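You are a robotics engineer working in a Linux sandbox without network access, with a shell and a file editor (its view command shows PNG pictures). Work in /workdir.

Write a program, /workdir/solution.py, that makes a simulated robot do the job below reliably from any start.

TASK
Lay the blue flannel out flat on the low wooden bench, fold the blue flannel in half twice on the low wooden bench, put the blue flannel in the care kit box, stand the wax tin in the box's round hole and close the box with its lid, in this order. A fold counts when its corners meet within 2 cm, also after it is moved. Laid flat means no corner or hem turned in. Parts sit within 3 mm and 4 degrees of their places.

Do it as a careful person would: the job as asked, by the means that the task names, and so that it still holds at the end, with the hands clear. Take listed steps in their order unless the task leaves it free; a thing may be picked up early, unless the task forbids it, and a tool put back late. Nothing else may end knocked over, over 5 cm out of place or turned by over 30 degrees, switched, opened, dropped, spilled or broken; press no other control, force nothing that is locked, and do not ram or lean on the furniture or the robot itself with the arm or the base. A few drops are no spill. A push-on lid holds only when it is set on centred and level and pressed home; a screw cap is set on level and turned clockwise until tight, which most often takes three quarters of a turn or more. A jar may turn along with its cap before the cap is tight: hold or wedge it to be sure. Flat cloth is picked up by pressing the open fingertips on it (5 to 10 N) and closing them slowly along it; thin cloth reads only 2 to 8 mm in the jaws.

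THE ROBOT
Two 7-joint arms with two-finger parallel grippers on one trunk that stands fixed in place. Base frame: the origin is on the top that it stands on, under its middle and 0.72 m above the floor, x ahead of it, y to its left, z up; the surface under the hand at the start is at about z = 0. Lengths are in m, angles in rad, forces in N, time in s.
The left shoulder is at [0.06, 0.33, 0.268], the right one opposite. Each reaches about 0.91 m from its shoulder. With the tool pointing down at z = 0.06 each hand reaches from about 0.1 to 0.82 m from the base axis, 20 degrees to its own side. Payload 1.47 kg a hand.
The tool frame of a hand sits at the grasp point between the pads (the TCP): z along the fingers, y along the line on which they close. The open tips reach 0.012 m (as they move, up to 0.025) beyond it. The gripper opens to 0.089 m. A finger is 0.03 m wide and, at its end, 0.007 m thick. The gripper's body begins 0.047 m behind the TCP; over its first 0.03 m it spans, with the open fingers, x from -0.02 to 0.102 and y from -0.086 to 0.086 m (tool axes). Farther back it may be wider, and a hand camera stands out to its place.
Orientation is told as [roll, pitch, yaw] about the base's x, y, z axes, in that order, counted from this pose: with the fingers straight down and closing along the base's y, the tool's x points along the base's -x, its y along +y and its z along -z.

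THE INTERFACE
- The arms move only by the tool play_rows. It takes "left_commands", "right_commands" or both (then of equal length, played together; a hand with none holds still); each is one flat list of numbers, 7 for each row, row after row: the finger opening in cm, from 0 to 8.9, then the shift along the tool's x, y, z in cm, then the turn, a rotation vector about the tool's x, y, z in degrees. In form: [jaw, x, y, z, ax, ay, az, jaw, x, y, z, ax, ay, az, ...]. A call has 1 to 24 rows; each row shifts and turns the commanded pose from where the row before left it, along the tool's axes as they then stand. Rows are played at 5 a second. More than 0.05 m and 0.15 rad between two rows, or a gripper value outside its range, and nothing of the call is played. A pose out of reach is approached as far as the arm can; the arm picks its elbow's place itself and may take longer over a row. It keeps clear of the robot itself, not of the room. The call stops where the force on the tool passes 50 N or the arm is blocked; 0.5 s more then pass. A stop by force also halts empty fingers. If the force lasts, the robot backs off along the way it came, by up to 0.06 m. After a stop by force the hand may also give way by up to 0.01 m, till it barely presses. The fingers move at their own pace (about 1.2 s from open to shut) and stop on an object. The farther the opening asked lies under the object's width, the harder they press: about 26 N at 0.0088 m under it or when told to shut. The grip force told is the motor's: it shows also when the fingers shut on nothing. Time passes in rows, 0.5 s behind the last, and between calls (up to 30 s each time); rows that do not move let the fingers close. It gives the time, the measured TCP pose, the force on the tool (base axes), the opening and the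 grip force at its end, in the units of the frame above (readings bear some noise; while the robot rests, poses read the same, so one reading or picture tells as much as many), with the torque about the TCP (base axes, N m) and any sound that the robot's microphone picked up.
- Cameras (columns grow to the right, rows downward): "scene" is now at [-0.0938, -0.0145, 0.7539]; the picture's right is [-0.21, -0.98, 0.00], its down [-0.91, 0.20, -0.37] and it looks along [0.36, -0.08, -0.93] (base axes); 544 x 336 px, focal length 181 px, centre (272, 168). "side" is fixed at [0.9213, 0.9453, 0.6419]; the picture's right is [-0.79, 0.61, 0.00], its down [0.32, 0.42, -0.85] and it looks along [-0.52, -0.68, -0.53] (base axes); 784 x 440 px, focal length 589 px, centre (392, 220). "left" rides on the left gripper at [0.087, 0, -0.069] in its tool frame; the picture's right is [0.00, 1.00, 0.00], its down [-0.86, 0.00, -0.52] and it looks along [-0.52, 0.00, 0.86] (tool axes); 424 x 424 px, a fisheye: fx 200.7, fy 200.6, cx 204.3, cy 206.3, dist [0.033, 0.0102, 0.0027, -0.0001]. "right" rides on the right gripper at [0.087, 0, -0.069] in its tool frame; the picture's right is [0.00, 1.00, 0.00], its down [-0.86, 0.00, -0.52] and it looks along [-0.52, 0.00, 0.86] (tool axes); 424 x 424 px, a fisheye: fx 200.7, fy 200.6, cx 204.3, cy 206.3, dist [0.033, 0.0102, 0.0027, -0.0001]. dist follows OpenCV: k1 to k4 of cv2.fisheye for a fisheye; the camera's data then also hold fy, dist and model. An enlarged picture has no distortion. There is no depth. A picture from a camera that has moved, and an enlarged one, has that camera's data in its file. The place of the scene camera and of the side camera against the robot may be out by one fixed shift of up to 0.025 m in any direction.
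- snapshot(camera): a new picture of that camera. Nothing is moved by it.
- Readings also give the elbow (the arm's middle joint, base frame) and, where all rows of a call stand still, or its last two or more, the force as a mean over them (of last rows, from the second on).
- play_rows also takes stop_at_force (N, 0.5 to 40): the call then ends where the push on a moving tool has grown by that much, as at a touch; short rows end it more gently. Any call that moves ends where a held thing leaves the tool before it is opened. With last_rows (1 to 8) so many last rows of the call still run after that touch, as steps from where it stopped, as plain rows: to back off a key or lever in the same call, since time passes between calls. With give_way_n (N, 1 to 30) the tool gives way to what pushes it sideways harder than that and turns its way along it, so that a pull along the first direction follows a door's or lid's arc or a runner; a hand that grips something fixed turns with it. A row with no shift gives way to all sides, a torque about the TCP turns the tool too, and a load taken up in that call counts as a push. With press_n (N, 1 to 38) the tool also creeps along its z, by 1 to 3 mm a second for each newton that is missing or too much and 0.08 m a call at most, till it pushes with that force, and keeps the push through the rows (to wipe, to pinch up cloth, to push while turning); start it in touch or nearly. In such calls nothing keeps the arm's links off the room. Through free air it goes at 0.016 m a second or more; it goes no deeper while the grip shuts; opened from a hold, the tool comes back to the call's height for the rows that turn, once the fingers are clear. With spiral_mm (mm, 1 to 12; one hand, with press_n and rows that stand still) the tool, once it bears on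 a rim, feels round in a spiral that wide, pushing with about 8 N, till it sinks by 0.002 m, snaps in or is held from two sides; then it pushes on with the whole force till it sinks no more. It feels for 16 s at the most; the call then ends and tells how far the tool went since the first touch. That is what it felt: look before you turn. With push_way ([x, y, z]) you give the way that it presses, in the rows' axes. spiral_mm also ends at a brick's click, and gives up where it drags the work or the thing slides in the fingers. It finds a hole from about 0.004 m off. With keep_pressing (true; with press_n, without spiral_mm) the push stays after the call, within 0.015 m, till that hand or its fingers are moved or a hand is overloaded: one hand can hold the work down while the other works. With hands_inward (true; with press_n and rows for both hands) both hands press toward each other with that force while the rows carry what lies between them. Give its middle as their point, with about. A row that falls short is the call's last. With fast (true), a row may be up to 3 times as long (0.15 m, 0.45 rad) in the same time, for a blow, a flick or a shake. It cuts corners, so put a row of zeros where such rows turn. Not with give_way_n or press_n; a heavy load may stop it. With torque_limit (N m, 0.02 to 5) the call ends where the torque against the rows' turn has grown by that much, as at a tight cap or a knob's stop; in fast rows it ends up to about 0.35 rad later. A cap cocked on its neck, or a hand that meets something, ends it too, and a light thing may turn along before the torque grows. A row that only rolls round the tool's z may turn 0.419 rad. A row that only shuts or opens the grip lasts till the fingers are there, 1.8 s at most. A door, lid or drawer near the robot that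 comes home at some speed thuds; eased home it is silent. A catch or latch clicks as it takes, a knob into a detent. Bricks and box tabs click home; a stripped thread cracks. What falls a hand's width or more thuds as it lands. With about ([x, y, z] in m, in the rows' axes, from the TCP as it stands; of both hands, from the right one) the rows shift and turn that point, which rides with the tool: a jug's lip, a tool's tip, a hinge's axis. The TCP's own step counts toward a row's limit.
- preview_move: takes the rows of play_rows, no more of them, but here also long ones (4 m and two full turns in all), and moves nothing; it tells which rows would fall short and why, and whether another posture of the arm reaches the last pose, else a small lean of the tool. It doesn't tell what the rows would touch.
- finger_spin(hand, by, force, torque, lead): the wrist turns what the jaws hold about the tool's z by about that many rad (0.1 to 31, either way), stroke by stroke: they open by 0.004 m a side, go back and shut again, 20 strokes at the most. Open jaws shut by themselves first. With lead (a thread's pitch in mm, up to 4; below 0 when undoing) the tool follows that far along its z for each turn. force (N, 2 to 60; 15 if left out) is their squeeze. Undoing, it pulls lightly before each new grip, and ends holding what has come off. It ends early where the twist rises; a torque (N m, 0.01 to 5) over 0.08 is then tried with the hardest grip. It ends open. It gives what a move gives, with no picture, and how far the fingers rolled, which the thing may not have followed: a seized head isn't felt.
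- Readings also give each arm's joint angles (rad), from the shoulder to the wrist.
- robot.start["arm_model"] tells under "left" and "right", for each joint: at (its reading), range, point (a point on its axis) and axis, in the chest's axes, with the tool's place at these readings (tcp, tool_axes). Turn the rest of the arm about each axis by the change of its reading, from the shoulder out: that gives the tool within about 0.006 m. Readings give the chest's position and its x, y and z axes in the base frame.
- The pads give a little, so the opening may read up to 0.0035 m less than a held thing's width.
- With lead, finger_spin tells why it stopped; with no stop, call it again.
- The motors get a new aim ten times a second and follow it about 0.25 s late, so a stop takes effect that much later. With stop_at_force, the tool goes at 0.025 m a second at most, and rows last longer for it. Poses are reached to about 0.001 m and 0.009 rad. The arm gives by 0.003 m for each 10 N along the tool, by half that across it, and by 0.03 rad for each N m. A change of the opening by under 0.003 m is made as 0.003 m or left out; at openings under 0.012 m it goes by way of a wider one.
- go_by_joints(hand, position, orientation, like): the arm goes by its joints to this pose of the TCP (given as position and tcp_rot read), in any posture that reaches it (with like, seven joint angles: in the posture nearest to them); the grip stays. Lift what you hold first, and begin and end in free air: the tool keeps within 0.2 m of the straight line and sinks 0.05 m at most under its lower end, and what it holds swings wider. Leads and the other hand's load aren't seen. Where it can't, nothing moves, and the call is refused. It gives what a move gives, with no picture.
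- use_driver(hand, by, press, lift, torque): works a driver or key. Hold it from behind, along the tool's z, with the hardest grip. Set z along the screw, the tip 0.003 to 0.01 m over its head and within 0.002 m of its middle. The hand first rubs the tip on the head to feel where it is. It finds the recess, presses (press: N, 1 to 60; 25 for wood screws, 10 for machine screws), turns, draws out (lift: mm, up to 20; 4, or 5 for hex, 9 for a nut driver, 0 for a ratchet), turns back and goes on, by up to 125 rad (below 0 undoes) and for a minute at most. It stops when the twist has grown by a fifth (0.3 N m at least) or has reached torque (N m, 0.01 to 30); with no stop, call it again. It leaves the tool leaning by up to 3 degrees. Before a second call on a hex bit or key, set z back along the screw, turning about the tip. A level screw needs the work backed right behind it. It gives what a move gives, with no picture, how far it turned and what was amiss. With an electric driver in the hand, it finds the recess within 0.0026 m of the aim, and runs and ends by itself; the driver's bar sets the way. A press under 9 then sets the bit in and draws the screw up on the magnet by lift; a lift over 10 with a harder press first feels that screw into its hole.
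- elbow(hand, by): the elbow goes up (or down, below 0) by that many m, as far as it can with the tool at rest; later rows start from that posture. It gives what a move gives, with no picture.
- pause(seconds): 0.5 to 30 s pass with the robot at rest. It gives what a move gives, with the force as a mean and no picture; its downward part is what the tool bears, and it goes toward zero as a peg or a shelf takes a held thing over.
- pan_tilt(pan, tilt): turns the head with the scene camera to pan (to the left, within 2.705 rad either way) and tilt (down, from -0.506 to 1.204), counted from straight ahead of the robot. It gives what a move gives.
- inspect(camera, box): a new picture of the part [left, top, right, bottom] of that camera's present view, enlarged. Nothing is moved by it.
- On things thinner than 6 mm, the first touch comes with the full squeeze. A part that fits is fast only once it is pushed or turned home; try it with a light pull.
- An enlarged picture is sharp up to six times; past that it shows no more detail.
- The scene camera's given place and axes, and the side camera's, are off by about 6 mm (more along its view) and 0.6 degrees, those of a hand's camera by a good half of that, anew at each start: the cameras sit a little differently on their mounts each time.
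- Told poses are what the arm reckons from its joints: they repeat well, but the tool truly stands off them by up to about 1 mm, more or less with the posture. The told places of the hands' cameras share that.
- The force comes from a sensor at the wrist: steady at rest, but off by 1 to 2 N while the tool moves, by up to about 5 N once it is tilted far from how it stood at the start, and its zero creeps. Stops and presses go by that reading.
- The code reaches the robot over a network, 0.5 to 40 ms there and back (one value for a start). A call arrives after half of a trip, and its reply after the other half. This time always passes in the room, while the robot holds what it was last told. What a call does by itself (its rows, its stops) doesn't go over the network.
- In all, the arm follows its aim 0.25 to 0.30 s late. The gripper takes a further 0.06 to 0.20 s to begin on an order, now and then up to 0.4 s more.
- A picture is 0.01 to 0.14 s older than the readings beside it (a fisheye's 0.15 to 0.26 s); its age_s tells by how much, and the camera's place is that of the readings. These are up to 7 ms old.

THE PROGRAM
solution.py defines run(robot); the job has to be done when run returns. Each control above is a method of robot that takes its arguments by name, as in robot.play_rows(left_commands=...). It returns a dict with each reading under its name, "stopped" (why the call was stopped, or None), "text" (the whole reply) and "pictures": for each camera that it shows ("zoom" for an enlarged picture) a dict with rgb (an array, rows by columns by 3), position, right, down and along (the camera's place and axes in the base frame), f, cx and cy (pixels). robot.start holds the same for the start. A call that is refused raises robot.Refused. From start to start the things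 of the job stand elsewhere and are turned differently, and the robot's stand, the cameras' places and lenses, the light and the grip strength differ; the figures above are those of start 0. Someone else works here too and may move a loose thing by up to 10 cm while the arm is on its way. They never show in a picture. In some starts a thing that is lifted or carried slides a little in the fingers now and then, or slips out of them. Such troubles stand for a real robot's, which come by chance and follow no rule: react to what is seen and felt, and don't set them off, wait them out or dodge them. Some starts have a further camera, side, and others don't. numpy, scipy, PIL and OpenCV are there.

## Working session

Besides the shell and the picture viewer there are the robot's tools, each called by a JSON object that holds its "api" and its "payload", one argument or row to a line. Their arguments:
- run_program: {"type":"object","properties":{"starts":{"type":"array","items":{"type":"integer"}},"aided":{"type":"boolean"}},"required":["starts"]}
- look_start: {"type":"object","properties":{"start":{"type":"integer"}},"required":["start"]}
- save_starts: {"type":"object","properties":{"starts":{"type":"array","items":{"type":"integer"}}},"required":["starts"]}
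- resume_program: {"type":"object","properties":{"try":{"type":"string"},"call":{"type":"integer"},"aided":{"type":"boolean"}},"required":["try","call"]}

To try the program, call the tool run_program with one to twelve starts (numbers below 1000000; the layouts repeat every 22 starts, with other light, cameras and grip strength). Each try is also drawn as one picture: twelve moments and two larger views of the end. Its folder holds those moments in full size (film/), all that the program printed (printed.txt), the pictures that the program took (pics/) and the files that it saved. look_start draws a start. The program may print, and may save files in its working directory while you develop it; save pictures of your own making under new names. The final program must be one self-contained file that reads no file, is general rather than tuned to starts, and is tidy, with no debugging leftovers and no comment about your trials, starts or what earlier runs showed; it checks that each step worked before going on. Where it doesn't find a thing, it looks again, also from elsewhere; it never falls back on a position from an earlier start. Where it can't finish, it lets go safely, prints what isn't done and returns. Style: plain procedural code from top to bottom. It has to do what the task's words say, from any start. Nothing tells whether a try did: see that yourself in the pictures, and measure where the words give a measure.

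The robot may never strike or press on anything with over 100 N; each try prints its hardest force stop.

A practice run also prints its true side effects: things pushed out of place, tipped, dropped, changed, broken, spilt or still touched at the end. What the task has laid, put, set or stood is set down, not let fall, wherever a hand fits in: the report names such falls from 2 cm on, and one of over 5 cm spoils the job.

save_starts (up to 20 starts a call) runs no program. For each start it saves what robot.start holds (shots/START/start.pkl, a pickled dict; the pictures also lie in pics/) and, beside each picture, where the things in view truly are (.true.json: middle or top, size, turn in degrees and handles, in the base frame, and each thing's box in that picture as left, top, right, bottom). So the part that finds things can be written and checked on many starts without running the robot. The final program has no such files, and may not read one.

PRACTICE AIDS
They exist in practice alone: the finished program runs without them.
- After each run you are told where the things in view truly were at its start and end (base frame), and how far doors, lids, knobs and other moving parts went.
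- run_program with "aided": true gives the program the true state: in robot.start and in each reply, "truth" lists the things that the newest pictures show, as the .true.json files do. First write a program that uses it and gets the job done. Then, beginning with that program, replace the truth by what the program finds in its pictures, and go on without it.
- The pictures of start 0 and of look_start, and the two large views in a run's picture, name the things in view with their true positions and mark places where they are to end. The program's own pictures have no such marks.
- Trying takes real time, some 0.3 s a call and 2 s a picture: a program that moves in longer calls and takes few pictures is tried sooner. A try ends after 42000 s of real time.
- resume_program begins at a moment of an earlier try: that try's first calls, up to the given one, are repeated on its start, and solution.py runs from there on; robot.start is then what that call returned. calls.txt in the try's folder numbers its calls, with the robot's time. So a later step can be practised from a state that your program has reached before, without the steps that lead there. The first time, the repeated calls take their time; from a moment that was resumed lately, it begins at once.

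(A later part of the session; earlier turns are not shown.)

```bash
cd /workdir && sed -n 205,440p src/clothact.py
```

```text
                    if plan:
                        note_pair(corners, first, held)
                        return first, corners, plan, pull > 0.045
            tail = lid_gaps.argmin() if under_lid else np.linalg.norm(outline - grip[:2], axis=1).argmax()
            held = dragged(first, corners[first], outline[tail])
            moved = carried_corner(corners[first], held)
            hem = unit(moved["hems"].sum(0) + moved["hems"][moved["side"]])
            corners[other(first)] = with_grip({"point": moved["point"] + 0.28 * hem, "hems": np.array([-hem, -hem]), "runs": (0, 0), "side": 1 - moved["side"]}, 0)
            plan = spread_plan(corners, first, held)
            log("pair", doubt, first, corners, held, bool(plan))
            if plan:
                note_pair(corners, first, held)
                return first, corners, plan, True
    raise Trouble("no corner can be taken")


def second_corner(first, corner, near, misses):
    """Looks with the free hand for the neighbour of the corner that the first hand holds."""
    hand, choices = other(first), []
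    for found, side in product(corners_around(hand, rectangle(near, 0, (0.21, 0.21)))[0], (0, 1)):
        chord = corner["point"] - found["point"]
        misfit = max(np.linalg.norm(chord) - 0.305, 0) * 200 + max(0.23 - np.linalg.norm(chord), 0) * 20 + 2.5 * (1 - found["hems"][side] @ unit(chord))
        choices.append((found["doubt"] + misfit + 10 * min(np.linalg.norm(found["point"] - near), 0.1) + (side == corner["side"]), dict(found, side=side)))
    for (doubt, found), more in product(sorted(choices, key=lambda choice: choice[0]), (0, 1)):
        if doubt < 8 and np.linalg.norm(corner["point"] - found["point"]) > 0.12:
            corners = {first: dict(corner, side=1 - found["side"]), hand: with_grip(found, misses + more)}
            plan = finger_room(corners[hand]["grip"]) > 0.002 and reach_room(hand, corners[hand]["grip"][:2], 0.02) > -0.01 and spread_plan(corners, first, corner["grip"])
            log("second", doubt, corners[hand], bool(plan))
            if plan:
                note_pair(corners, first, corner["grip"])
                return corners, plan
    raise Trouble("no second corner can be taken")


def trail(hand, end):
    """Lays what hangs from one hand out in a line, from above the anchor to the end."""
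    must(move({hand: [leaned(hand, changed(end, xy=hanging_anchor(hand), z=0.3)), end]}, step=0.035))
    AT["flannel"] = (hanging_anchor(hand) + end[:2]) / 2


def hanging_anchor(hand):
    return work_place(-1)[0] + np.array([0.04, -0.17] if hand == "left" else [0.0, 0.19])


def pull_taut(plan):
    """Moves the raised hands apart till the hem between them pulls; returns half their distance."""
    tops, along = {hand: path[4] for hand, path in plan["paths"].items()}, plan["along"]
    middle, pulls = (tops["left"][:2] + tops["right"][:2]) / 2, []
    for half in plan["halves"]:
        must(move({hand: leaned(hand, changed(tops[hand], xy=middle + sign * along * half)) for hand, sign in zip(HANDS, (1, -1))}))
        pulls.append((np.array(ROBOT["right_wrist_force"]) - ROBOT["left_wrist_force"])[:2] @ along / 2)
        if pulls[-1] > min(pulls[0], 0.3) + 0.6:
            break
    log("span", 2 * half, np.round(pulls, 2))
    STAT.append("span%.0f" % (2000 * half))
    return half - 0.002 * (pulls[-1] > 2)


def lay_out(plan):
    """Lifts the flannel by the two corners held and lays it down, its lower hem grazing the bench so that it trails."""
    paths, along, back = plan["paths"], plan["along"], plan["back"]
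    must(move({hand: leaned(hand, path[3]) for hand, path in paths.items()}, step=0.025))
    if not all(map(holds, HANDS)):
        raise Trouble("a corner slipped out of the fingers")
    half = pull_taut(plan)
    must(move({hand: [leaned(hand, changed(paths[hand][5], xy=plan["line"] + back * behind + sign * along * half, z=z))
                      for behind, z in plan.get("descent", ((0.22, 0.237), (0.03, 0.022), (0, 0.007)))] for hand, sign in zip(HANDS, (1, -1))}, step=0.03))
    let_go(HANDS)
    AT.update({"flannel": plan["centre"], "hem": -back, "creases": plan.get("creases", []), "times laid": AT["times laid"] + 1})


def spread(view, misses, teased):
    """Takes the flannel by two neighbouring corners and lays it out; tells what came of it. Where one slips, the other is kept."""
    first, corners, plan, look_again = first_corner(view, misses)
    pleated = {hand: corner for hand, corner in corners.items() if "doubt" in corner and min(corner["runs"]) < (52, 32, 0)[min(teased, 2)]}
    if pleated and view["area"] < 0.9 * SIDE**2:
        tease(pleated)
        return "teased"
    path = plan["paths"][first]
    corner, near = dict(corners[first], grip=path[0]), corners[other(first)]["point"]
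    if not take_corner(first, corner, misses):
        return "missed"
    misses = 0
    must(move({first: [leaned(first, changed(p, z=0.012 + 0.018 * look_again, jaw=0)) for p in path[:2]] + [leaned(first, path[1])]}, step=0.025))
    for _ in range(4):
        if look_again:
            corners, plan = second_corner(first, carried_corner(corner, measured(first)), near, misses)
        hand, look_again, corner = other(first), True, dict(corner, side=corners[first]["side"])
        corners = {first: corner, hand: dict(corners[hand], grip=plan["paths"][hand][2])}
        near = corners[hand]["point"]
        if not take_corner(hand, corners[hand], misses):
            misses += 1
            continue
        try:
            lay_out(plan)
            return "spread"
        except Trouble:
            STAT.append("slip")
            if holds("left") == holds("right"):
                raise
        first = "left" if holds("left") else "right"
        corner = corners[first]
        move({other(first): leaned(other(first), changed(measured(other(first)), z=max(measured(other(first))[2], 0.12), jaw=0.04))})
        travel({})
        end = dragged(first, carried_corner(corner, measured(first)), hanging_anchor(first))
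        end[3] = within_turn(first, end[:2], end[3])
        trail(first, end)
        near = end[:2] + 0.26 * unit(hanging_anchor(first) - end[:2])
    raise Trouble("the flannel would not spread")


def peel_plan(view, out):
    """Two places on the flannel along the side that faces out, and the hands' paths from there to the work place; or None."""
    spots, reach = view["points"][cv2.distanceTransform(view["mask"], cv2.DIST_L2, 3) > 24][::3, :2], view["outline"] @ out
    bared = 2 * np.clip(np.ptp(reach) - 0.15, 0, 0.014) * (len(AT["creases"]) == 1)
    spots = spots[spots @ out < reach.max() - 0.024 - bared]
    if not len(spots):
        return None
    ends = np.array([spots[(spots @ (out + 0.7 * sign * left_of(out))).argmax()] for sign in (1, -1)])
    ends = max(ends, ends[::-1], key=lambda ends: pair_room(*ends))
    across, half = unit(ends[0] - ends[1]), np.linalg.norm(ends[0] - ends[1]) / 2
    if not 0.04 < half < 0.135:
        return None
    trailing = -np.sign(left_of(across) @ out)
    centre, along = work_place(trailing)
    back, turn = trailing * left_of(along), wrap(angle_of(along) - angle_of(across))
    line, lean = centre - back * (SIDE / 2 - 0.03), np.clip(10 * (0.075 - half), 0, 0.25)
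    for askew in sorted(product((0, 1.1, -1.1), repeat=2), key=np.linalg.norm):
        paths = {}
        for hand, end, sign, by in zip(HANDS, ends, (1, -1), askew):
            yaw = angle_of(-sign * across) + by
            grip = leaned(hand, pose(end, 0.005, yaw, 0.035, -lean * heading(yaw)))
            top, down = (leaned(hand, pose(line + behind * back + half * sign * along, z, yaw + turn, 0, -lean * heading(yaw + turn)))
                         for behind, z in ((0.36, 0.34), (0, 0.01)))
            paths[hand] = [changed(grip, z=0.1), grip, grip, leaned(hand, changed(grip, z=0.16, jaw=0)), top, down]
        paths = all(finger_room(path[1]) > 0.002 and reach_room(hand, path[1][:2], 0.04) > 0 for hand, path in paths.items()) and best_turns(paths)
        if paths:
            STAT.append("askew%.1f/%.1f" % askew)
            return {"paths": paths, "centre": centre, "along": along, "back": back, "line": line, "halves": np.arange(half - 0.002, 0.137, 0.006),
                    "creases": [spun(way, turn) for way in AT["creases"] if way @ out > -0.7], "descent": ((0.24, 0.27), (0.01, 0.04), (-0.008, 0.025), (0, 0.007))}
    return None


def peel(view):
    """Lifts the flannel by two places of its top layer, so that its folds fall open, and lays it out. It is taken at the
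    side opposite its last crease, else at its longest. Tells whether the hands had room to."""
    sides = np.roll(frame_of(view), -1, 0) - frame_of(view)
    outs = np.array([-left_of(unit(side)) for side in sides])
    for k in np.argsort(outs @ (AT["creases"][-1] + AT["creases"][0] / 2) if AT["creases"] else -np.linalg.norm(sides, axis=1)):
        plan = peel_plan(view, outs[k])
        if plan:
            STAT.append("peel%.0f/%.0f" % (np.degrees(angle_of(outs[k])), 2000 * plan["halves"][0] + 4))
            travel({hand: path[0] for hand, path in plan["paths"].items()})
            skim({hand: path[1] for hand, path in plan["paths"].items()}, 0.0052 if len(AT["creases"]) == 2 else 0.0033)
            lay_out(plan)
            return True
    return False


def drag_out(view):
    """Lifts the flannel with the left hand, wherever there is room to take it, and lays it down in a line."""
    depth = cv2.distanceTransform(view["mask"], cv2.DIST_L2, 3)
    spots = view["points"][depth > min(28, 0.7 * depth.max())][::7, :2]
    gaps = np.array([point_gaps(spots, thing) for thing in things()])
    gaps[0] = np.abs(gaps[0] + WALL / 2)
    room = np.minimum(gaps.min(0) - 0.035, 0.75 - np.linalg.norm(spots - SHOULDER["left"], axis=1))
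    free_corner, AT["creases"] = view["centre"] - 0.04 * sum(AT["creases"]), []
    spot = spots[(np.linalg.norm(spots - view["centre"], axis=1) + 5 * (spots - view["centre"]) @ (free_corner - view["centre"]) + 10 * np.minimum(room, 0)).argmax()]
    grip = best_turn("left", leaned("left", pose(spot, 0.01, angle_of(np.subtract(*frame_of(view)[:2])), 0.035)))
    travel({"left": changed(grip, z=0.1)})
    skim({"left": grip}, 0.0033)
    must(move({"left": leaned("left", changed(grip, z=0.2, jaw=0))}, step=0.03))
    anchor = hanging_anchor("left")
    end = drag_end("left", anchor, anchor)
    yaw = within_turn("left", end, grip[3])
    must(move({"left": leaned("left", pose((anchor + end) / 2, 0.41, yaw, 0))}, rest=4))
    trail("left", pose(end, 0.008, yaw, 0))
    let_go(["left"])


def stroke(paths, press):
    """Glides shut fingertips over the flannel, which lays over what stands up, then presses and draws them on. Tells
    whether they had room to."""
    paths = all(paths.values()) and (best_turns(paths) if len(paths) > 1 else {hand: best_turn(hand, path) for hand, path in paths.items()})
    if not paths:
        return False
    travel({hand: leaned(hand, changed(path[0], z=0.08)) for hand, path in paths.items()})
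    come_down({hand: path[0] for hand, path in paths.items()})
    must(move({hand: path[1] for hand, path in paths.items()}, step=0.008))
    rows = max(7, int(np.linalg.norm([path[2] - path[1] for path in paths.values()], axis=1).max() / 0.007))
    play({hand: [path[1]] * 3 + list(np.linspace(path[1], path[2], rows)) for hand, path in paths.items()}, press_n=press)
    must(move({hand: [changed(measured(hand), z=0.04), leaned(hand, changed(measured(hand), z=0.1, jaw=0.04))] for hand in paths}))
    return True


def free_stretch(hand, start, way, length, lead=0, height=0.007):
    """Where a stroke comes down to a height, lead millimetres along its way, and the ends of as much of it as there is
    room for; or None."""
    stops = [leaned(hand, pose(start + 0.001 * k * way, 0.005, angle_of(way) + np.pi / 2, 0)) for k in range(min(lead, 0), round(1000 * length) + 1)]
    stops = stops[:np.cumprod([finger_room(p) > 0.002 and reach_room(hand, p[:2], 0.06) > 0 for p in stops]).sum()]
    return stops and [changed(stops[:max(lead, 0) + 1][-1], z=height), stops[:max(-lead, 0) + 1][-1], stops[-1]]


def smooth(view, done):
    """Strokes the two corners of a hem outward; done holds the ways that the stroked hems faced. First comes the hem that
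    the hands held, which stands up in a ridge and is pushed over inward before it is drawn out, then the shortest hem,
    then the opposite one."""
    corners, kind = corners_of(view), (0, 1, 2, 1)[len(done)]
    lengths, outward = side_lengths(corners), np.array([-left_of(unit(side)) for side in np.roll(corners, -1, 0) - corners])
    for k in np.argsort(lengths if kind == 1 else outward @ (done[-1] if kind else -AT["hem"])):
        ends, paths = max(corners[[[k, (k + 1) % 4], [(k + 1) % 4, k]]], key=lambda ends: pair_room(*ends)), {}
        for hand, (end, far) in zip(HANDS, (ends, ends[::-1])):
            diagonal, apart = unit(end - corners.mean(0)), unit(end - far)
            if kind:
                paths[hand] = free_stretch(hand, end - 0.012 * diagonal, unit(diagonal + 0.75 * apart), 0.028 + 0.6 * (SIDE - lengths[k]), -30)
            else:
                paths[hand] = free_stretch(hand, end - 0.016 * apart - 0.015 * outward[k], unit(outward[k] + 0.2 * apart),
                                           0.024 + SIDE - min(lengths[k - 1], lengths[k - 3]), 12, 0.017)
        if stroke(paths, 4):
            STAT.append("hem%d %.0f " % (kind, 1000 * lengths[k]) + "/".join("%s%s:%.0f" % (h[0], corner_name(e), 1000 * np.linalg.norm(paths[h][2][:2] - paths[h][1][:2])) for h, e in zip(HANDS, ends)))
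            return done.append(outward[k])
    raise Trouble("no hem can be stroked")


def skew(view):
    """By how much the diagonal from the first corner is longer than the other."""
    corners = corners_of(view)
    return np.linalg.norm(corners[0] - corners[2]) - np.linalg.norm(corners[1] - corners[3])


def diagonal_turn(view):
    """The direction of the diagonal from the first corner as a doubled angle, so that the other diagonal has the opposite one."""
    corners = corners_of(view)
    return heading(2 * angle_of(corners[0] - corners[2]))
```

```bash
cd /workdir && cat src/head.py src/find.py src/final.py src/e10.py build.py
```

```text
from itertools import combinations, permutations, product

import cv2
import numpy as np
from scipy.ndimage import gaussian_filter1d, map_coordinates, maximum_filter1d
from scipy.optimize import least_squares
from scipy.spatial.transform import Rotation as Rot

HALF_PX = 0.5
HANDS = ("left", "right")
SHOULDER = {"left": np.array([0.06, 0.33]), "right": np.array([0.06, -0.33])}
FINGERS_DOWN = np.diag([-1.0, 1.0, -1.0])
TIP = 0.025                      # the shut fingertips lie this far beyond the TCP
OPEN = 0.089
SIDE = 0.295                     # of the square flannel
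ABSENT = 9.0                     # the height, in a plan, of a hand that is not there yet
BOXED = 3                        # the flannel's stage after 0, 1 and 2 folds
PATIENCE = 1200                  # s; after this the flannel isn't laid out again

ROBOT = {}                       # the robot and its newest readings
JAW = {"left": OPEN, "right": OPEN}
AT = {"creases": [], "times laid": 0}       # where the things were last seen, and how the flannel lies


class Trouble(Exception):
    """A step that could not be finished."""


class Undone(Exception):
    """The flannel has to be laid out anew."""


class GivenUp(Exception):
    """A part of the job that can't be done."""


MISHAPS = (Trouble, ValueError, IndexError, cv2.error)       # the last three: a picture that makes no sense

# ---------------------------------------------------------------- looking for things

SWEEPS = ([(0.69, 0.27), (0.47, 0.05), (0.25, -0.17)], [(0.3, 0.45), (0.55, -0.05), (0.22, 0.02)])
MIDDLE = np.array([0.45, 0.05])


def sweep(k):
    """Pictures of the whole bench, from high up."""
    TAG[0] = "sweep"
    return [look_down(xy, 0.42, -2.4, ahead=0.04) for xy in SWEEPS[k % 2]]


def guess(name, pics, centre, half):
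    """A thing's place in these pictures, or None. The lid may lie on the bench, on the box or against it."""
    rough, fit, heights = {"box": (rough_box, fit_box, [RIM]), "lid": (rough_lid, fit_lid, [LID_TOP, LID_SEATED, 0.03]),
                           "tin": (rough_tin, fit_rings, [TIN_TOP, TIN_TOP + 0.01])}[name]
    best, most = None, -1.0
    for z in heights:
        place = rough(pics, centre, half, z)
        if place is not None:
            place, share = fit(pics, place)
            best, most = (place, share) if share > most else (best, most)
        if most > 0.7:
            break
    return best, most


def search(name, pics=None):
    """The rough place of a thing, wherever on the bench it is."""
    for k in range(4):
        pics = pics or sweep(k)
        if name == "flannel":
            views = [view for view in (cloth_view(pic, pic["position"], 0.45) for pic in pics) if view]
            place = max(views, key=lambda view: view["area"] * (1 + view["whole"]))["centre"] if views else None
        else:
            place = guess(name, pics, MIDDLE, 0.55)[0]
        if place is not None:
            return place
        pics = None
    raise Trouble("the %s is nowhere to be seen" % name)


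def locate(name, yaw=None):
    """Measures the box, the lid or the tin from above; returns that picture."""
    for k in range(5):
        TAG[0] = name
        pic = look_down(AT[name], 0.22 if name == "tin" else 0.33, yaw, aside=(0, 0, 0.03, -0.03, 0)[k])
        place, share = guess(name, [pic], AT[name], 0.3)
        if place is None or (k == 2 and share < 0.4):
            AT[name] = search(name)
            continue
        if name == "tin":
            check(name, place, share)
            TAG[0] = "tin zoom"
            place, share = fit_rings([enlarged(pic, np.c_[rectangle(place, 0, (0.11, 0.11)), np.full(4, place[3])])], place)
        moved, AT[name] = np.linalg.norm(place[:2] - AT[name][:2]), place
        check(name, place, share)
        if moved < 0.03 and share > (0.5 if k < 3 else 0.25):
            return pic
    raise Trouble("could not measure the " + name)


def margin_round(outline, margin):
    out = outline - outline.mean(0)
    return np.c_[outline + margin * out / np.linalg.norm(out, axis=1)[:, None], np.zeros(len(out))]


def see_flannel(height):
    """A view of the whole flannel from above, from an enlarged picture if that shows it whole."""
    for _ in range(5):
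        TAG[0] = "flannel"
        z = 0.012 if "box" in AT and point_gaps(AT["flannel"], footprint("box")) < 0 else 0.002
        view = cloth_view(look_down(AT["flannel"], height), AT["flannel"], z=z)
        if view is None:
            AT["flannel"] = search("flannel")
            continue
        AT["flannel"] = (view["outline"].min(0) + view["outline"].max(0)) / 2
        if view["whole"]:
            TAG[0] = "zoom"
            close = cloth_view(enlarged(view["pic"], margin_round(view["outline"], 0.02)), AT["flannel"], z=z)
            return close if close and close["whole"] else view
        height = min(height + 0.06, 0.45)
    raise Trouble("could not see the whole flannel")


def circle(hand, outline, enlarge=True):
    """Plain and enlarged pictures of what lies within an outline, from up to four sides."""
    centre, radius = cv2.minEnclosingCircle(outline.astype(np.float32))
    centre, height = np.array(centre), np.clip(2 * radius + 0.05, 0.28, 0.4)
    turns = angle_of(centre - SHOULDER[hand]) - 1.0 - 0.95 * np.arange(4)
    plain, close = [], []
    for yaw, ahead, aside, higher in zip(turns, (0.07, 0.04, 0.03, 0.08), (0.06, -0.06, 0.06, -0.06), (0.04, 0, 0, 0.04)):
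        p = look_pose(hand, centre, height + higher, yaw, ahead, aside)
        if holds(other(hand)) and route_gap([(hand, p)]) < 0.015:
            continue
        TAG[0] = "survey"
        plain.append(look_from(hand, p))
        TAG[0] = "close"
        if enlarge:
            close.append(enlarged(plain[-1], margin_round(outline, 0.02)))
    if not MOUNT[hand].any():
        calibrate(hand, ROBOT["bench pictures"] + plain, centre)
        ROBOT["bench pictures"] += plain
    return plain, close


def corners_around(hand, outline):
    """The likely corners of the flannel within an outline, and the flannel's own outline."""
    plain, close = ([view for view in (cloth_view(pic, outline.mean(0), 0.32) for pic in pics) if view] for pics in circle(hand, outline))
    if not plain:
        raise Trouble("the flannel is not where it was")
    corners = likely_corners(close)
    note_corners(corners)
    return corners, max(plain, key=lambda view: view["area"] * (1 + view["whole"]))["outline"]


def find_things(pics):
    for name in ("box", "lid", "tin"):
        AT[name] = search(name, pics)
        check(name, AT[name], 1)


def survey():
    """Finds all four things, and how the left camera sits on its hand."""
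    pics = sweep(0)
    learn_bench(pics)
    ROBOT["bench pictures"] = list(pics)
    AT["flannel"] = search("flannel", pics)
    for k in range(3):
        circle("left", rectangle(AT["flannel"] + 0.1 * np.sign(k) * heading(2.5 * k), 0, (0.2, 0.2)), enlarge=False)
        if MOUNT["left"].any():
            find_things(pics)
            return True
    raise Trouble("could not find how the camera sits on the hand")
# ---------------------------------------------------------------- the job

def persist(step):
    """Repeats a step till it finds its work done."""
    reason = "it doesn't sit in its place"
    for _ in range(10):
        try:
            if step():
                return
        except MISHAPS as trouble:
            note_trouble(trouble)
            reason = str(trouble)
            free_hands()
    raise GivenUp(reason)


def run(robot):
    ROBOT.update(robot.start, robot=robot)
    undone = ["folding the flannel and putting it in the box", "standing the tin in its hole", "closing the box"]
    try:
        persist(survey)
        STAT.append("@%.0f\n" % ROBOT["clock"])
        pack_flannel()
        STAT.append("@%.0f\n" % ROBOT["clock"])
        undone.pop(0)
        persist(place_tin)
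        STAT.append("@%.0f\n" % ROBOT["clock"])
        undone.pop(0)
        persist(place_lid)
        STAT.append("@%.0f\n" % ROBOT["clock"])
        print("Done: the flannel and the tin are in the box and the lid is on.")
    except (GivenUp, *MISHAPS) as reason:
        note_trouble(reason)
        print("Not done: %s (%s)." % (", ".join(undone), reason))
    try:
        free_hands()
        travel({})
    except Trouble as trouble:
        print("The hands could not be parked: %s." % trouble)
    log("STAT", *STAT)

def run(robot):
    ROBOT.update(robot.start, robot=robot)
    k = int(round(1e4 * sum(robot.start["left_position"] + robot.start["right_position"]))) % 2
    V.update({"steps": 1, "jam": 0.02, "box": (0.015, -0.02)[k]})
    STAT.append("box%s" % V["box"])
    try:
        survey()
        view = lay_flat()
        view = advance(fold_first, view, 0, 1)
        view = advance(fold_second, view, 1, 2)
        view = advance(into_box, view, 2, BOXED)
    except (GivenUp, Undone, *MISHAPS) as reason:
        note_trouble(reason)
    log("STAT", *STAT)
"""build.py MAIN [PATIENCE] -> solution.py with the development logs; build.py tidy -> without them."""
import sys,ast,os,re
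main=sys.argv[1]; tidy=main=='tidy'
parts=['head']+['devlog']*(not tidy)+['vis','clothvis','motion','rigid','plan','find','clothact','rigidact']+(['state'] if main[0]=='l' else [])+['final' if tidy else main]
s='\n'.join(open(f'/workdir/src/{p}.py').read() for p in parts)
if len(sys.argv)>2: s=s.replace('PATIENCE = 1200','PATIENCE = '+sys.argv[2])
s=s.replace('XVAR',os.environ.get('VAR','{}'))
if tidy:
    dev=r'(log|spy|show|check|note_\w+|cloth_stat|stack_stat|STAT\.append)\(|TAG\[0\] ='
    s=''.join(l for l in s.splitlines(True) if not re.match(r'\s*(if [^\n]*: )?(%s)'%dev,l))
    out=[]; L=s.splitlines(True)
    for i,l in enumerate(L):
        m=re.match(r'(\s*)(except .*) as (\w+):\n',l)
        if m:
            body=''
            for n in L[i+1:]:
                if n.strip() and len(n)-len(n.lstrip())<=len(m[1]): break
                body+=n
            if not re.search(r'\b%s\b'%m[3],body): l=m[1]+m[2]+':\n'
        out.append(l)
    s=re.sub(r'\n{4,}','\n\n\n',''.join(out))
    s=re.sub(r'([^\n])\n\n(# -----)',r'\1\n\n\n\2',s)
ast.parse(s); open('/workdir/solution.py','w').write(s)
```

```bash
cd /workdir && cat src/devlog.py src/clothvis.py
```

```text
import pickle, time, traceback
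np.set_printoptions(precision=4, suppress=True, linewidth=200)
EVENTS = []
TAG = [""]
SIDECAM = {}
T0 = time.time()

def log(*a):
    with open("log.txt", "a") as f:
        print(f"[{ROBOT.get('clock', 0):6.1f} {time.time() - T0:5.0f}]", *a, file=f)

def note_picture(pic):
    EVENTS.append({"tag": TAG[0], "camera": pic["camera"], "position": pic["position"], "cx": pic["cx"], "clock": ROBOT["clock"], "truth": ROBOT.get("truth"),
                   "mount": {k: v.copy() for k, v in MOUNT.items()}, "pose": {h: measured(h) for h in HANDS}})
    pickle.dump(EVENTS, open("events.pkl", "wb"))

def truth(name):
    for e in [ROBOT] + EVENTS[::-1] + [ROBOT["robot"].start]:
        for t in e.get("truth") or []:
            if t["name"] == name:
                return t

def show(tag, *hands):
    for h in hands or HANDS:
        log(tag, h, measured(h), "F", ROBOT[h + "_wrist_force"], "w", ROBOT[h + "_grip_width"], ROBOT[h + "_grasp_force"], "q", ROBOT[h + "_joint angles"])

def spy(tag, point, size=0.2):
    start = SIDECAM or ROBOT["robot"].start["pictures"]
    if "side" not in start:
        return
    TAG[0] = tag
    pic = start["side"]
    u, v = project(pic, point)
    r = size * pic["f"] / np.linalg.norm(point - pic["position"])
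    box = np.clip([u - r, v - r * 0.56, u + r, v + r * 0.56], 0, [784, 440, 784, 440])
    if box[2] - box[0] > 20 and box[3] - box[1] > 10:
        picture("side", box)
    t = truth("blue flannel")
    log(tag, "true", t["own_corners"], t["top_z"], t["lies_open"])

STAT = []
V = {}

def check(name, place, share):
    t = truth({"box": "care kit box", "lid": "maple box lid", "tin": "red wax tin"}[name])
    if t:
        log("check", name, TAG[0], "share %.2f" % share, "err mm", ((place[:2] - t["centre"][:2]) * 1000).round(1), "deg", np.degrees(wrap(place[2] - np.radians(t["yaw"]), np.pi)).round(1) * (name != "tin"),
            "z", place[3].round(4), place[4:], "true", t["centre"], t["tilt"])

def cloth_stat(shown, view):
    t = truth("blue flannel")
    text = "\n %.0fs s%s a%.2f" % (ROBOT["clock"], shown, view["area"] / SIDE**2)
    if t:
        oc = np.array(t["own_corners"])
        d = np.sort(np.linalg.norm(oc[:, None] - oc[None], axis=-1)[np.triu_indices(4, 1)])
        log("seen", shown, "true", t["own_corners"], t["lies_open"], t["top_z"])
        d = (d * 1000).round().astype(int)
        if d[0] > 240: text += " D%.0f/%.0f" % (1000 * (np.linalg.norm(oc[0] - oc[2]) - np.linalg.norm(oc[1] - oc[3])), 1000 * skew(view) * (1 if corner_name(corners_of(view)[0]) in "02" else -1))
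        text += " %s o%.2f z%.0f" % (d[-1:] if d[-1] < 120 else d[:2] if d[1] < 120 else d[:4], t["lies_open"], t["top_z"] * 1000)
    STAT.append(text + ":")

def note_bite(hands):
    for hand in hands:
        show("bite", hand)
    STAT.append("/".join("%s%.1f" % (hand[0], width(hand) * 1000) for hand in hands))

def corner_name(point):
    t = truth("blue flannel")
    if not t:
        return "?"
    d = np.linalg.norm(np.array(t["own_corners"])[:, :2] - point, axis=1)
    return str(d.argmin()) if d.min() < 0.012 else "x"

def note_corners(corners):
    log("corners", [(corner_name(c["point"]), c["point"], round(c["doubt"], 1)) for c in corners])

def note_pair(corners, first, held):
    STAT.append("pair(%s)" % " ".join(h[0] + corner_name(corners[h]["point"]) + "*" * (h == first) for h in HANDS) + "drag%.0f" % (1000 * np.linalg.norm(held[:2] - corners[first]["grip"][:2])))

def note_trouble(trouble):
    log(traceback.format_exc())
    STAT.append("!! " + str(trouble).replace("the commanded pose", "|").split("|")[0][:90])

def note_call(name):
    if name not in ("snapshot", "inspect"):
        with open("moves.txt", "a") as f:
            print("%.1f" % ROBOT["clock"], name, *[x for h in HANDS for x in (h[0], measured(h)[:4].round(3), np.round(ROBOT[h + "_joint angles"], 2), ROBOT[h + "_grip_width"], ROBOT[h + "_grasp_force"])], file=f)

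def note_gather(grips, hem_hand=None):
    TAG[0] = "gathered"
    for hand in HANDS:
        show("gathered", hand); log("torque", ROBOT[hand + "_torque"])
    picture(hem_hand or "left", (130, 200, 290, 360))
    t = truth("blue flannel")
    if t:
        a, b = grips["left"][:2], grips["right"][:2]
        oc = np.array(t["own_corners"])
        STAT.append("sym" + ",".join("%.0f" % (1000 * v) for v in cross(unit(a - b), oc[:, :2] - a)))

def note_stack(view, expected):
    if expected < 1 or not squarely(view) or view["area"] > 0.6 * SIDE**2 or "creases" not in AT:
        return
    corners = corners_of(view)
    order = np.argsort(corners @ np.sum(AT["creases"], 0))[:1 if len(AT["creases"]) == 2 else 2]
    boxed = point_gaps(AT["flannel"], footprint("box")) < 0
    for k in order:
        out = unit(unit(corners[k] - corners[k - 1]) + unit(corners[k] - corners[k - 3]))
        at = corners[k] - 0.012 * out
        yaw = best_turn("left", pose(at, 0.1, angle_of(-out), 0), 2 * np.pi)[3]
        for tag, height, ahead in (("stack above", 0.19, 0.0), ("stack aslant", 0.155, 0.11))[len(AT["creases"]) == 1:2 - boxed]:
            TAG[0] = "stack plain"
            try:
                pic = look_down(at, height, yaw, ahead=ahead)
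            except Trouble:
                continue
            TAG[0] = tag
            enlarged(pic, np.c_[rectangle(at, 0, (0.06, 0.06)), np.full(4, 0.005)])

def stack_stat(view=None):
    if view: STAT.append("L%.0f" % (1000 * side_lengths(frame_of(view)).max()))
    t = truth("blue flannel")
    if t:
        oc = np.array(t["own_corners"])
        q = 1000 * (oc[:, :2] - oc[:, :2].mean(0))
        w, c = AT["creases"][-1], AT["creases"][0]
        STAT.append(" ".join("%d(%.0f %.0f z%.0f)" % (k, -q[k] @ w, -q[k] @ c, 1000 * oc[k, 2]) for k in range(4)))

def note_view(hand, tag):
    TAG[0] = "take " + tag
    show(tag, hand)
    picture(hand, (130, 200, 290, 360))

def note_profile(tag, point):
    TAG[0] = tag + " hand"
    picture(V["hem hand"], (90, 110, 330, 350))
    t = truth("blue flannel")
    if t:
        oc, hand = np.array(t["own_corners"]), (measured("left") + measured("right")) / 2
        STAT.append("\n    %s %s" % (tag[5:], np.round(1000 * (hand[2] - oc[:, 2] if tag == "fold top" else (hand[:2] - oc[:, :2]) @ AT["creases"][-1])).astype(int)))
    spy(tag, point, 0.17)

def note_along(tag, way, first=False):
    TAG[0] = "iron " + tag
    picture(V["hem hand"], (90, 130, 330, 370))
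    t = truth("blue flannel")
    if first:
        V["origin"] = measured(V["hem hand"])[:2]
    if t:
        oc = np.array(t["own_corners"])
        STAT.append("\n    %s %s z%.0f F%.1f" % (tag, np.round(1000 * (V["origin"] - oc[:, :2]) @ way).astype(int), 1000 * t["top_z"], ROBOT[V["hem hand"] + "_wrist_force"][2]))
    if V.get("spy"):
        spy("iron side " + tag, np.r_[V["origin"], 0.01], 0.07)

def note_moves(path):
    if not V.get("steps"): return
    for p in path:
        must(move({"left": p}, step=0.02))
        TAG[0] = "draw"; picture("left", (60, 100, 360, 400))
        STAT.append("\n    z%.0f w%.1f" % (1000 * p[2], 1000 * width("left"))); stack_stat()
        spy("draw side", np.r_[p[:2] - 0.04 * AT["creases"][-1], 0.03], 0.12)
    path[:] = path[-1]

def note_side(tag):
    if not V.get("steps"): return
    TAG[0] = "draw " + tag; picture("left", (120, 190, 300, 370))
    t = truth("blue flannel")
    STAT.append("\n    %s w%.1f top%.0f" % (tag, 1000 * width("left"), 1000 * t["top_z"])); stack_stat()


def note_flap(tag, hands, size):
    if not V.get("steps"): return
    for hand in hands:
        TAG[0] = "flap " + tag; picture(hand, (120, 170, 300, 350))
    t = truth("blue flannel")
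    oc = np.array(t["own_corners"]); q = 1000 * (oc[:, :2] - V["origin"])
    STAT.append("\n    %s w%.1f/%.1f top%.0f " % (tag, 1000 * width("left"), 1000 * width("right"), 1000 * t["top_z"]) + " ".join("%d(%.0f %.0f z%.0f)" % (k, -q[k] @ V["out"], -q[k] @ AT["creases"][0], 1000 * oc[k, 2]) for k in range(4)))
    if size: spy("flap side " + tag, np.r_[np.mean([p[:2] for p in hands.values()], 0), 0.02], size)


def note_origin(near, far, out, hem_hand):
    V.update(origin=near, out=out)
    STAT.append("hem %s axis%.0f far%.0f" % (hem_hand[0], np.degrees(angle_of(out)), -1000 * (far - near) @ out))


def note_load(tag, grips, out):
    for hand, grip in grips.items():
        now = np.r_[ROBOT[hand + "_wrist_force"], ROBOT[hand + "_torque"]]
        if tag == "free":
            V["free", hand] = now
            continue
        d = now - V["free", hand]
        STAT.append("%s(z%.1f Fz%.1f Fo%.1f inner%.2f)" % (hand[0], 1000 * measured(hand)[2], d[2], d[:2] @ out, 0.5 + (d[3:5] @ left_of(out) + 0.0245 * d[:2] @ out) / ((grip[6] + 0.007) * max(d[2], 1))))

# ---------------------------------------------------------------- seeing the flannel

def tints(image):
    """Logarithms of green to red and of blue to green: colour, whatever the brightness."""
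    image = cv2.GaussianBlur(image, (0, 0), 0.8) + 3
    return np.log(image[..., 1] / image[..., 0]), np.log(image[..., 2] / image[..., 1])


def cloth_mask(image, valid, least_blue):
    """The flannel in a top view: the bluish patch that holds the most plain blue."""
    green, blue = tints(image)
    core = valid & (blue > 0.03) & (green + blue > 0.15) & (image[..., 2] > 25)
    loose = (valid & (blue > least_blue) & (green + blue > -0.12)).astype(np.uint8)
    count, labels = cv2.connectedComponents(cv2.morphologyEx(loose, cv2.MORPH_OPEN, np.ones((2, 2))) & loose, connectivity=4)
    votes = np.bincount(labels[core], minlength=count)
    votes[0] = 0
    if votes.max() < 300:
        return np.zeros_like(loose)
    mask = cv2.dilate((labels == votes.argmax()).astype(np.uint8), np.ones((3, 3))) & loose
    outlines = cv2.findContours(mask, cv2.RETR_EXTERNAL, cv2.CHAIN_APPROX_NONE)[0]
    return cv2.drawContours(np.zeros_like(mask), [max(outlines, key=cv2.contourArea)], -1, 1, cv2.FILLED)


def outline_of(mask, points):
    """The outline of a mask in the base frame, counter-clockwise, a point every millimetre."""
    cells = max(cv2.findContours(mask, cv2.RETR_EXTERNAL, cv2.CHAIN_APPROX_NONE)[0], key=len)[:, 0]
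    line = gaussian_filter1d(points[cells[:, 1], cells[:, 0], :2], 1.0, axis=0, mode="wrap")
    if cross(line, np.roll(line, -1, 0)).sum() < 0:
        line = line[::-1]
    line = np.vstack([line, line[:1]])
    run = np.r_[0, np.cumsum(np.linalg.norm(np.diff(line, axis=0), axis=1))]
    at = np.arange(0, run[-1], 0.001)
    return np.stack([np.interp(at, run, line[:, 0]), np.interp(at, run, line[:, 1])], 1)


def cross(a, b):
    return a[..., 0] * b[..., 1] - a[..., 1] * b[..., 0]


def unit(v):
    return np.asarray(v, float) / (np.linalg.norm(v) + 1e-12)


def fit_line(points):
    """Middle, direction (from the first point to the last) and scatter of a run of points."""
    middle = points.mean(0)
    _, spread, axes = np.linalg.svd(points - middle, full_matrices=False)
    return middle, axes[0] * np.sign(axes[0] @ (points[-1] - points[0])), spread[1] / np.sqrt(len(points))


def meet(p, d, q, e):
    return p + d * cross(q - p, e) / (cross(d, e) + 1e-12)


def cloth_view(pic, centre, half=0.3, z=0.002):
    """What one picture shows of the flannel, or None."""
    image, valid, points = top_view(pic, centre, half, z)
    least_blue = -0.13
    if "box" in AT:
        least_blue = np.where(point_gaps(points[..., :2], footprint("box")) < 0.004, 0.06, least_blue)
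    mask = cloth_mask(image, valid, least_blue)
    if mask.sum() < 3000:
        return None
    outline = outline_of(mask, points)
    cells = np.round((outline - points[0, 0, :2]) / 0.001).astype(int).clip(0, len(mask) - 1)
    rim = cv2.erode(valid.astype(np.uint8), np.ones((7, 7)), borderValue=0)[cells[:, 0], cells[:, 1]] == 0
    return {"pic": pic, "eye": frame(pic)[0], "mask": mask, "points": points, "outline": outline, "rim": rim,
            "whole": not rim.any(), "area": mask.sum() * 1e-6, "centre": points[mask > 0][:, :2].mean(0)}


def straight_run(line, k, way):
    """The outline as it leaves its point k one way: a place on it, its direction, and for how many millimetres it is straight."""
    middle, direction, _ = fit_line(line[(k + way * np.arange(3, 17)) % len(line)])
    for length in range(20, 64, 4):
        longer = fit_line(line[(k + way * np.arange(3, length + 1)) % len(line)])
        if longer[2] > 0.0006 + 4e-6 * length:
            return middle, direction, length - 4
        if length <= 32:
            middle, direction, _ = longer
    return middle, direction, 60


def tips_of(view):
    """The pointed places of the outline, each with the two hems that leave it, counter-clockwise first."""
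    line = view["outline"]
    back, ahead = line - np.roll(line, 9, 0), np.roll(line, -9, 0) - line
    turn = np.arctan2(cross(back, ahead), (back * ahead).sum(1))
    tips = []
    for k in np.flatnonzero((turn > 0.65) & (turn == maximum_filter1d(turn, 17, mode="wrap")) & ~view["rim"]):
        (p, d, run_d), (q, e, run_e) = straight_run(line, k, 1), straight_run(line, k, -1)
        point, angle = meet(p, d, q, e), np.degrees(np.arccos(np.clip(d @ e, -1, 1)))
        blunt = np.linalg.norm(point - line[k])
        doubt = max(angle - 95, 0) / 25 + 600 * min(blunt, 0.01) - min(run_d, run_e) / 60
        tips.append({"point": point if blunt < 0.008 else line[k], "hems": np.array([d, e]), "runs": (run_d, run_e), "doubt": doubt, "eye": view["eye"]})
    return tips


def crossing(eyes, points):
    """Where the rays from these eyes through these points of the bench meet, and by how much they miss each other."""
    ways = np.c_[points, np.full(len(points), 0.002)] - eyes
    ways /= np.linalg.norm(ways, axis=1)[:, None]
    across = np.eye(3) - ways[:, :, None] * ways[:, None]
    point = np.linalg.solve(across.sum(0) + np.diag([0, 0, 1e-4]), np.einsum("kij,kj->i", across, eyes))
    return point, np.linalg.norm(np.einsum("kij,kj->ki", across, point - eyes), axis=1).max()


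def likely_corners(views):
    """The tips that several views show, the least doubtful first: a true corner lies on the bench, square and with straight
    hems, and the end of a fold doesn't."""
    groups = []
    for tip in sorted((tip for view in views for tip in tips_of(view)), key=lambda tip: tip["doubt"]):
        for group in groups:
            if (np.linalg.norm(group[0]["point"] - tip["point"]) < 0.014 and unit(group[0]["hems"].sum(0)) @ unit(tip["hems"].sum(0)) > 0.7
                    and not any(np.allclose(known["eye"], tip["eye"]) for known in group)):
                group.append(tip)
                break
        else:
            groups.append([tip])
    corners = []
    for group in (group for group in groups if len(group) > 1):
        every = {key: np.array([tip[key] for tip in group]) for key in group[0]}
        point, miss = crossing(every["eye"], every["point"])
        doubt = np.median(every["doubt"]) + 250 * np.clip(point[2], 0.002, 0.014) + 500 * miss + len(views) - len(group) - 1
        corners.append({"point": point[:2], "hems": np.array([unit(hem) for hem in np.median(every["hems"], 0)]),
                        "runs": np.median(every["runs"], 0), "doubt": doubt})
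    return sorted(corners, key=lambda corner: corner["doubt"])


def neighbours(corners, outline):
    """Pairs of corners that one hem may join, the likeliest first; each corner's side tells which of its hems that is."""
    line = gaussian_filter1d(outline, 4.0, axis=0, mode="wrap")
    at = [np.linalg.norm(line - corner["point"], axis=1).argmin() for corner in corners]
    pairs = []
    for (a, start), (b, end) in permutations(zip(corners, at), 2):
        count, chord = (end - start) % len(line), b["point"] - a["point"]
        path = np.vstack([a["point"], np.roll(line, -start, 0)[:count + 1], b["point"]])
        length, apart = np.linalg.norm(np.diff(path, axis=0), axis=1).sum(), np.linalg.norm(chord)
        straight = ramp(apart, 0.22, 0.27) * ramp(np.abs(cross(unit(chord), path - a["point"])).max(), 0.035, 0.015)
        passed = sum(max(3.5 - corner["doubt"], 0) for corner, k in zip(corners, at) if 15 < (k - start) % len(line) < count - 15)
        misfit = max(length - 0.305, 0) * 60 + max(0.22 - length, 0) * 30 + max(apart - 0.3, 0) * 200
        pairs.append((a["doubt"] + b["doubt"] + misfit + passed - 3 * straight, dict(a, side=0), dict(b, side=1)))
    return sorted(pairs, key=lambda pair: pair[0])


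def frame_of(view):
    """The corners of the smallest rectangle round the outline, counter-clockwise."""
    rough = cv2.boxPoints(cv2.minAreaRect((view["outline"] * 1000).astype(np.float32))).astype(float) / 1000
    return rough if cross(rough[1] - rough[0], rough[2] - rough[1]) > 0 else rough[::-1]


def corners_of(view):
    """The four tips of a flannel that lies squarely, counter-clockwise."""
    line, rough, corners = view["outline"], frame_of(view), []
    for k in range(4):
        way = unit(unit(rough[k] - rough[k - 1]) + unit(rough[k] - rough[k - 3]))
        far = line @ way
        tip = line[far > far.max() - 0.002].mean(0)
        corners.append(tip + way * (far.max() + 0.0013 - tip @ way))
    return np.array(corners)


def bluntness(view):
    """How far the outline stays, at its worst corner, from where the two edges next to that corner would meet."""
    line, rough, gaps = view["outline"], frame_of(view), []
    for k in range(4):
        ways = [unit(rough[k - 3] - rough[k]), unit(rough[k - 1] - rough[k])]
        edges = []
        for way, inward in (ways, ways[::-1]):
            along, inside = (line - rough[k]) @ way, (line - rough[k]) @ inward
            near = (along > 0.018) & (along < 0.07) & (inside < np.minimum(0.8 * along, 0.035))
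            edges += fit_line(line[near])[:2] if near.sum() > 15 else (rough[k], way)
        gaps.append(np.linalg.norm(line - meet(*edges), axis=1).min())
    return max(gaps)


def side_lengths(corners):
    return np.linalg.norm(np.roll(corners, -1, 0) - corners, axis=1)


def squarely(view):
    """Whether the outline has four corners and not much besides."""
    return bluntness(view) < 0.016 and inside(corners_of(view), view["outline"]) > -0.032


def folds_shown(view, slack=0.0):
    """How many neat folds the outline tells of: 0 where the flannel lies flat, None where it is neither flat nor neatly folded."""
    sides, share, gap = np.sort(side_lengths(corners_of(view))), view["area"] / SIDE**2, bluntness(view)
    short, long = np.sort(side_lengths(frame_of(view))[:2])
    log("shape", "share %.3f" % share, sides, "rect %.3f %.3f gap %.4f" % (short, long, gap))
    if share > 0.965 and sides[0] > 0.2845 and gap < 0.008 + slack:
        return 0
    if 0.47 < share and short < 0.157 and 0.29 < sides[2] and long < 0.317 and gap < 0.012:
        return 1
    if 0.215 < share and long < 0.17 and gap < 0.016:
        return 2
    return None
```

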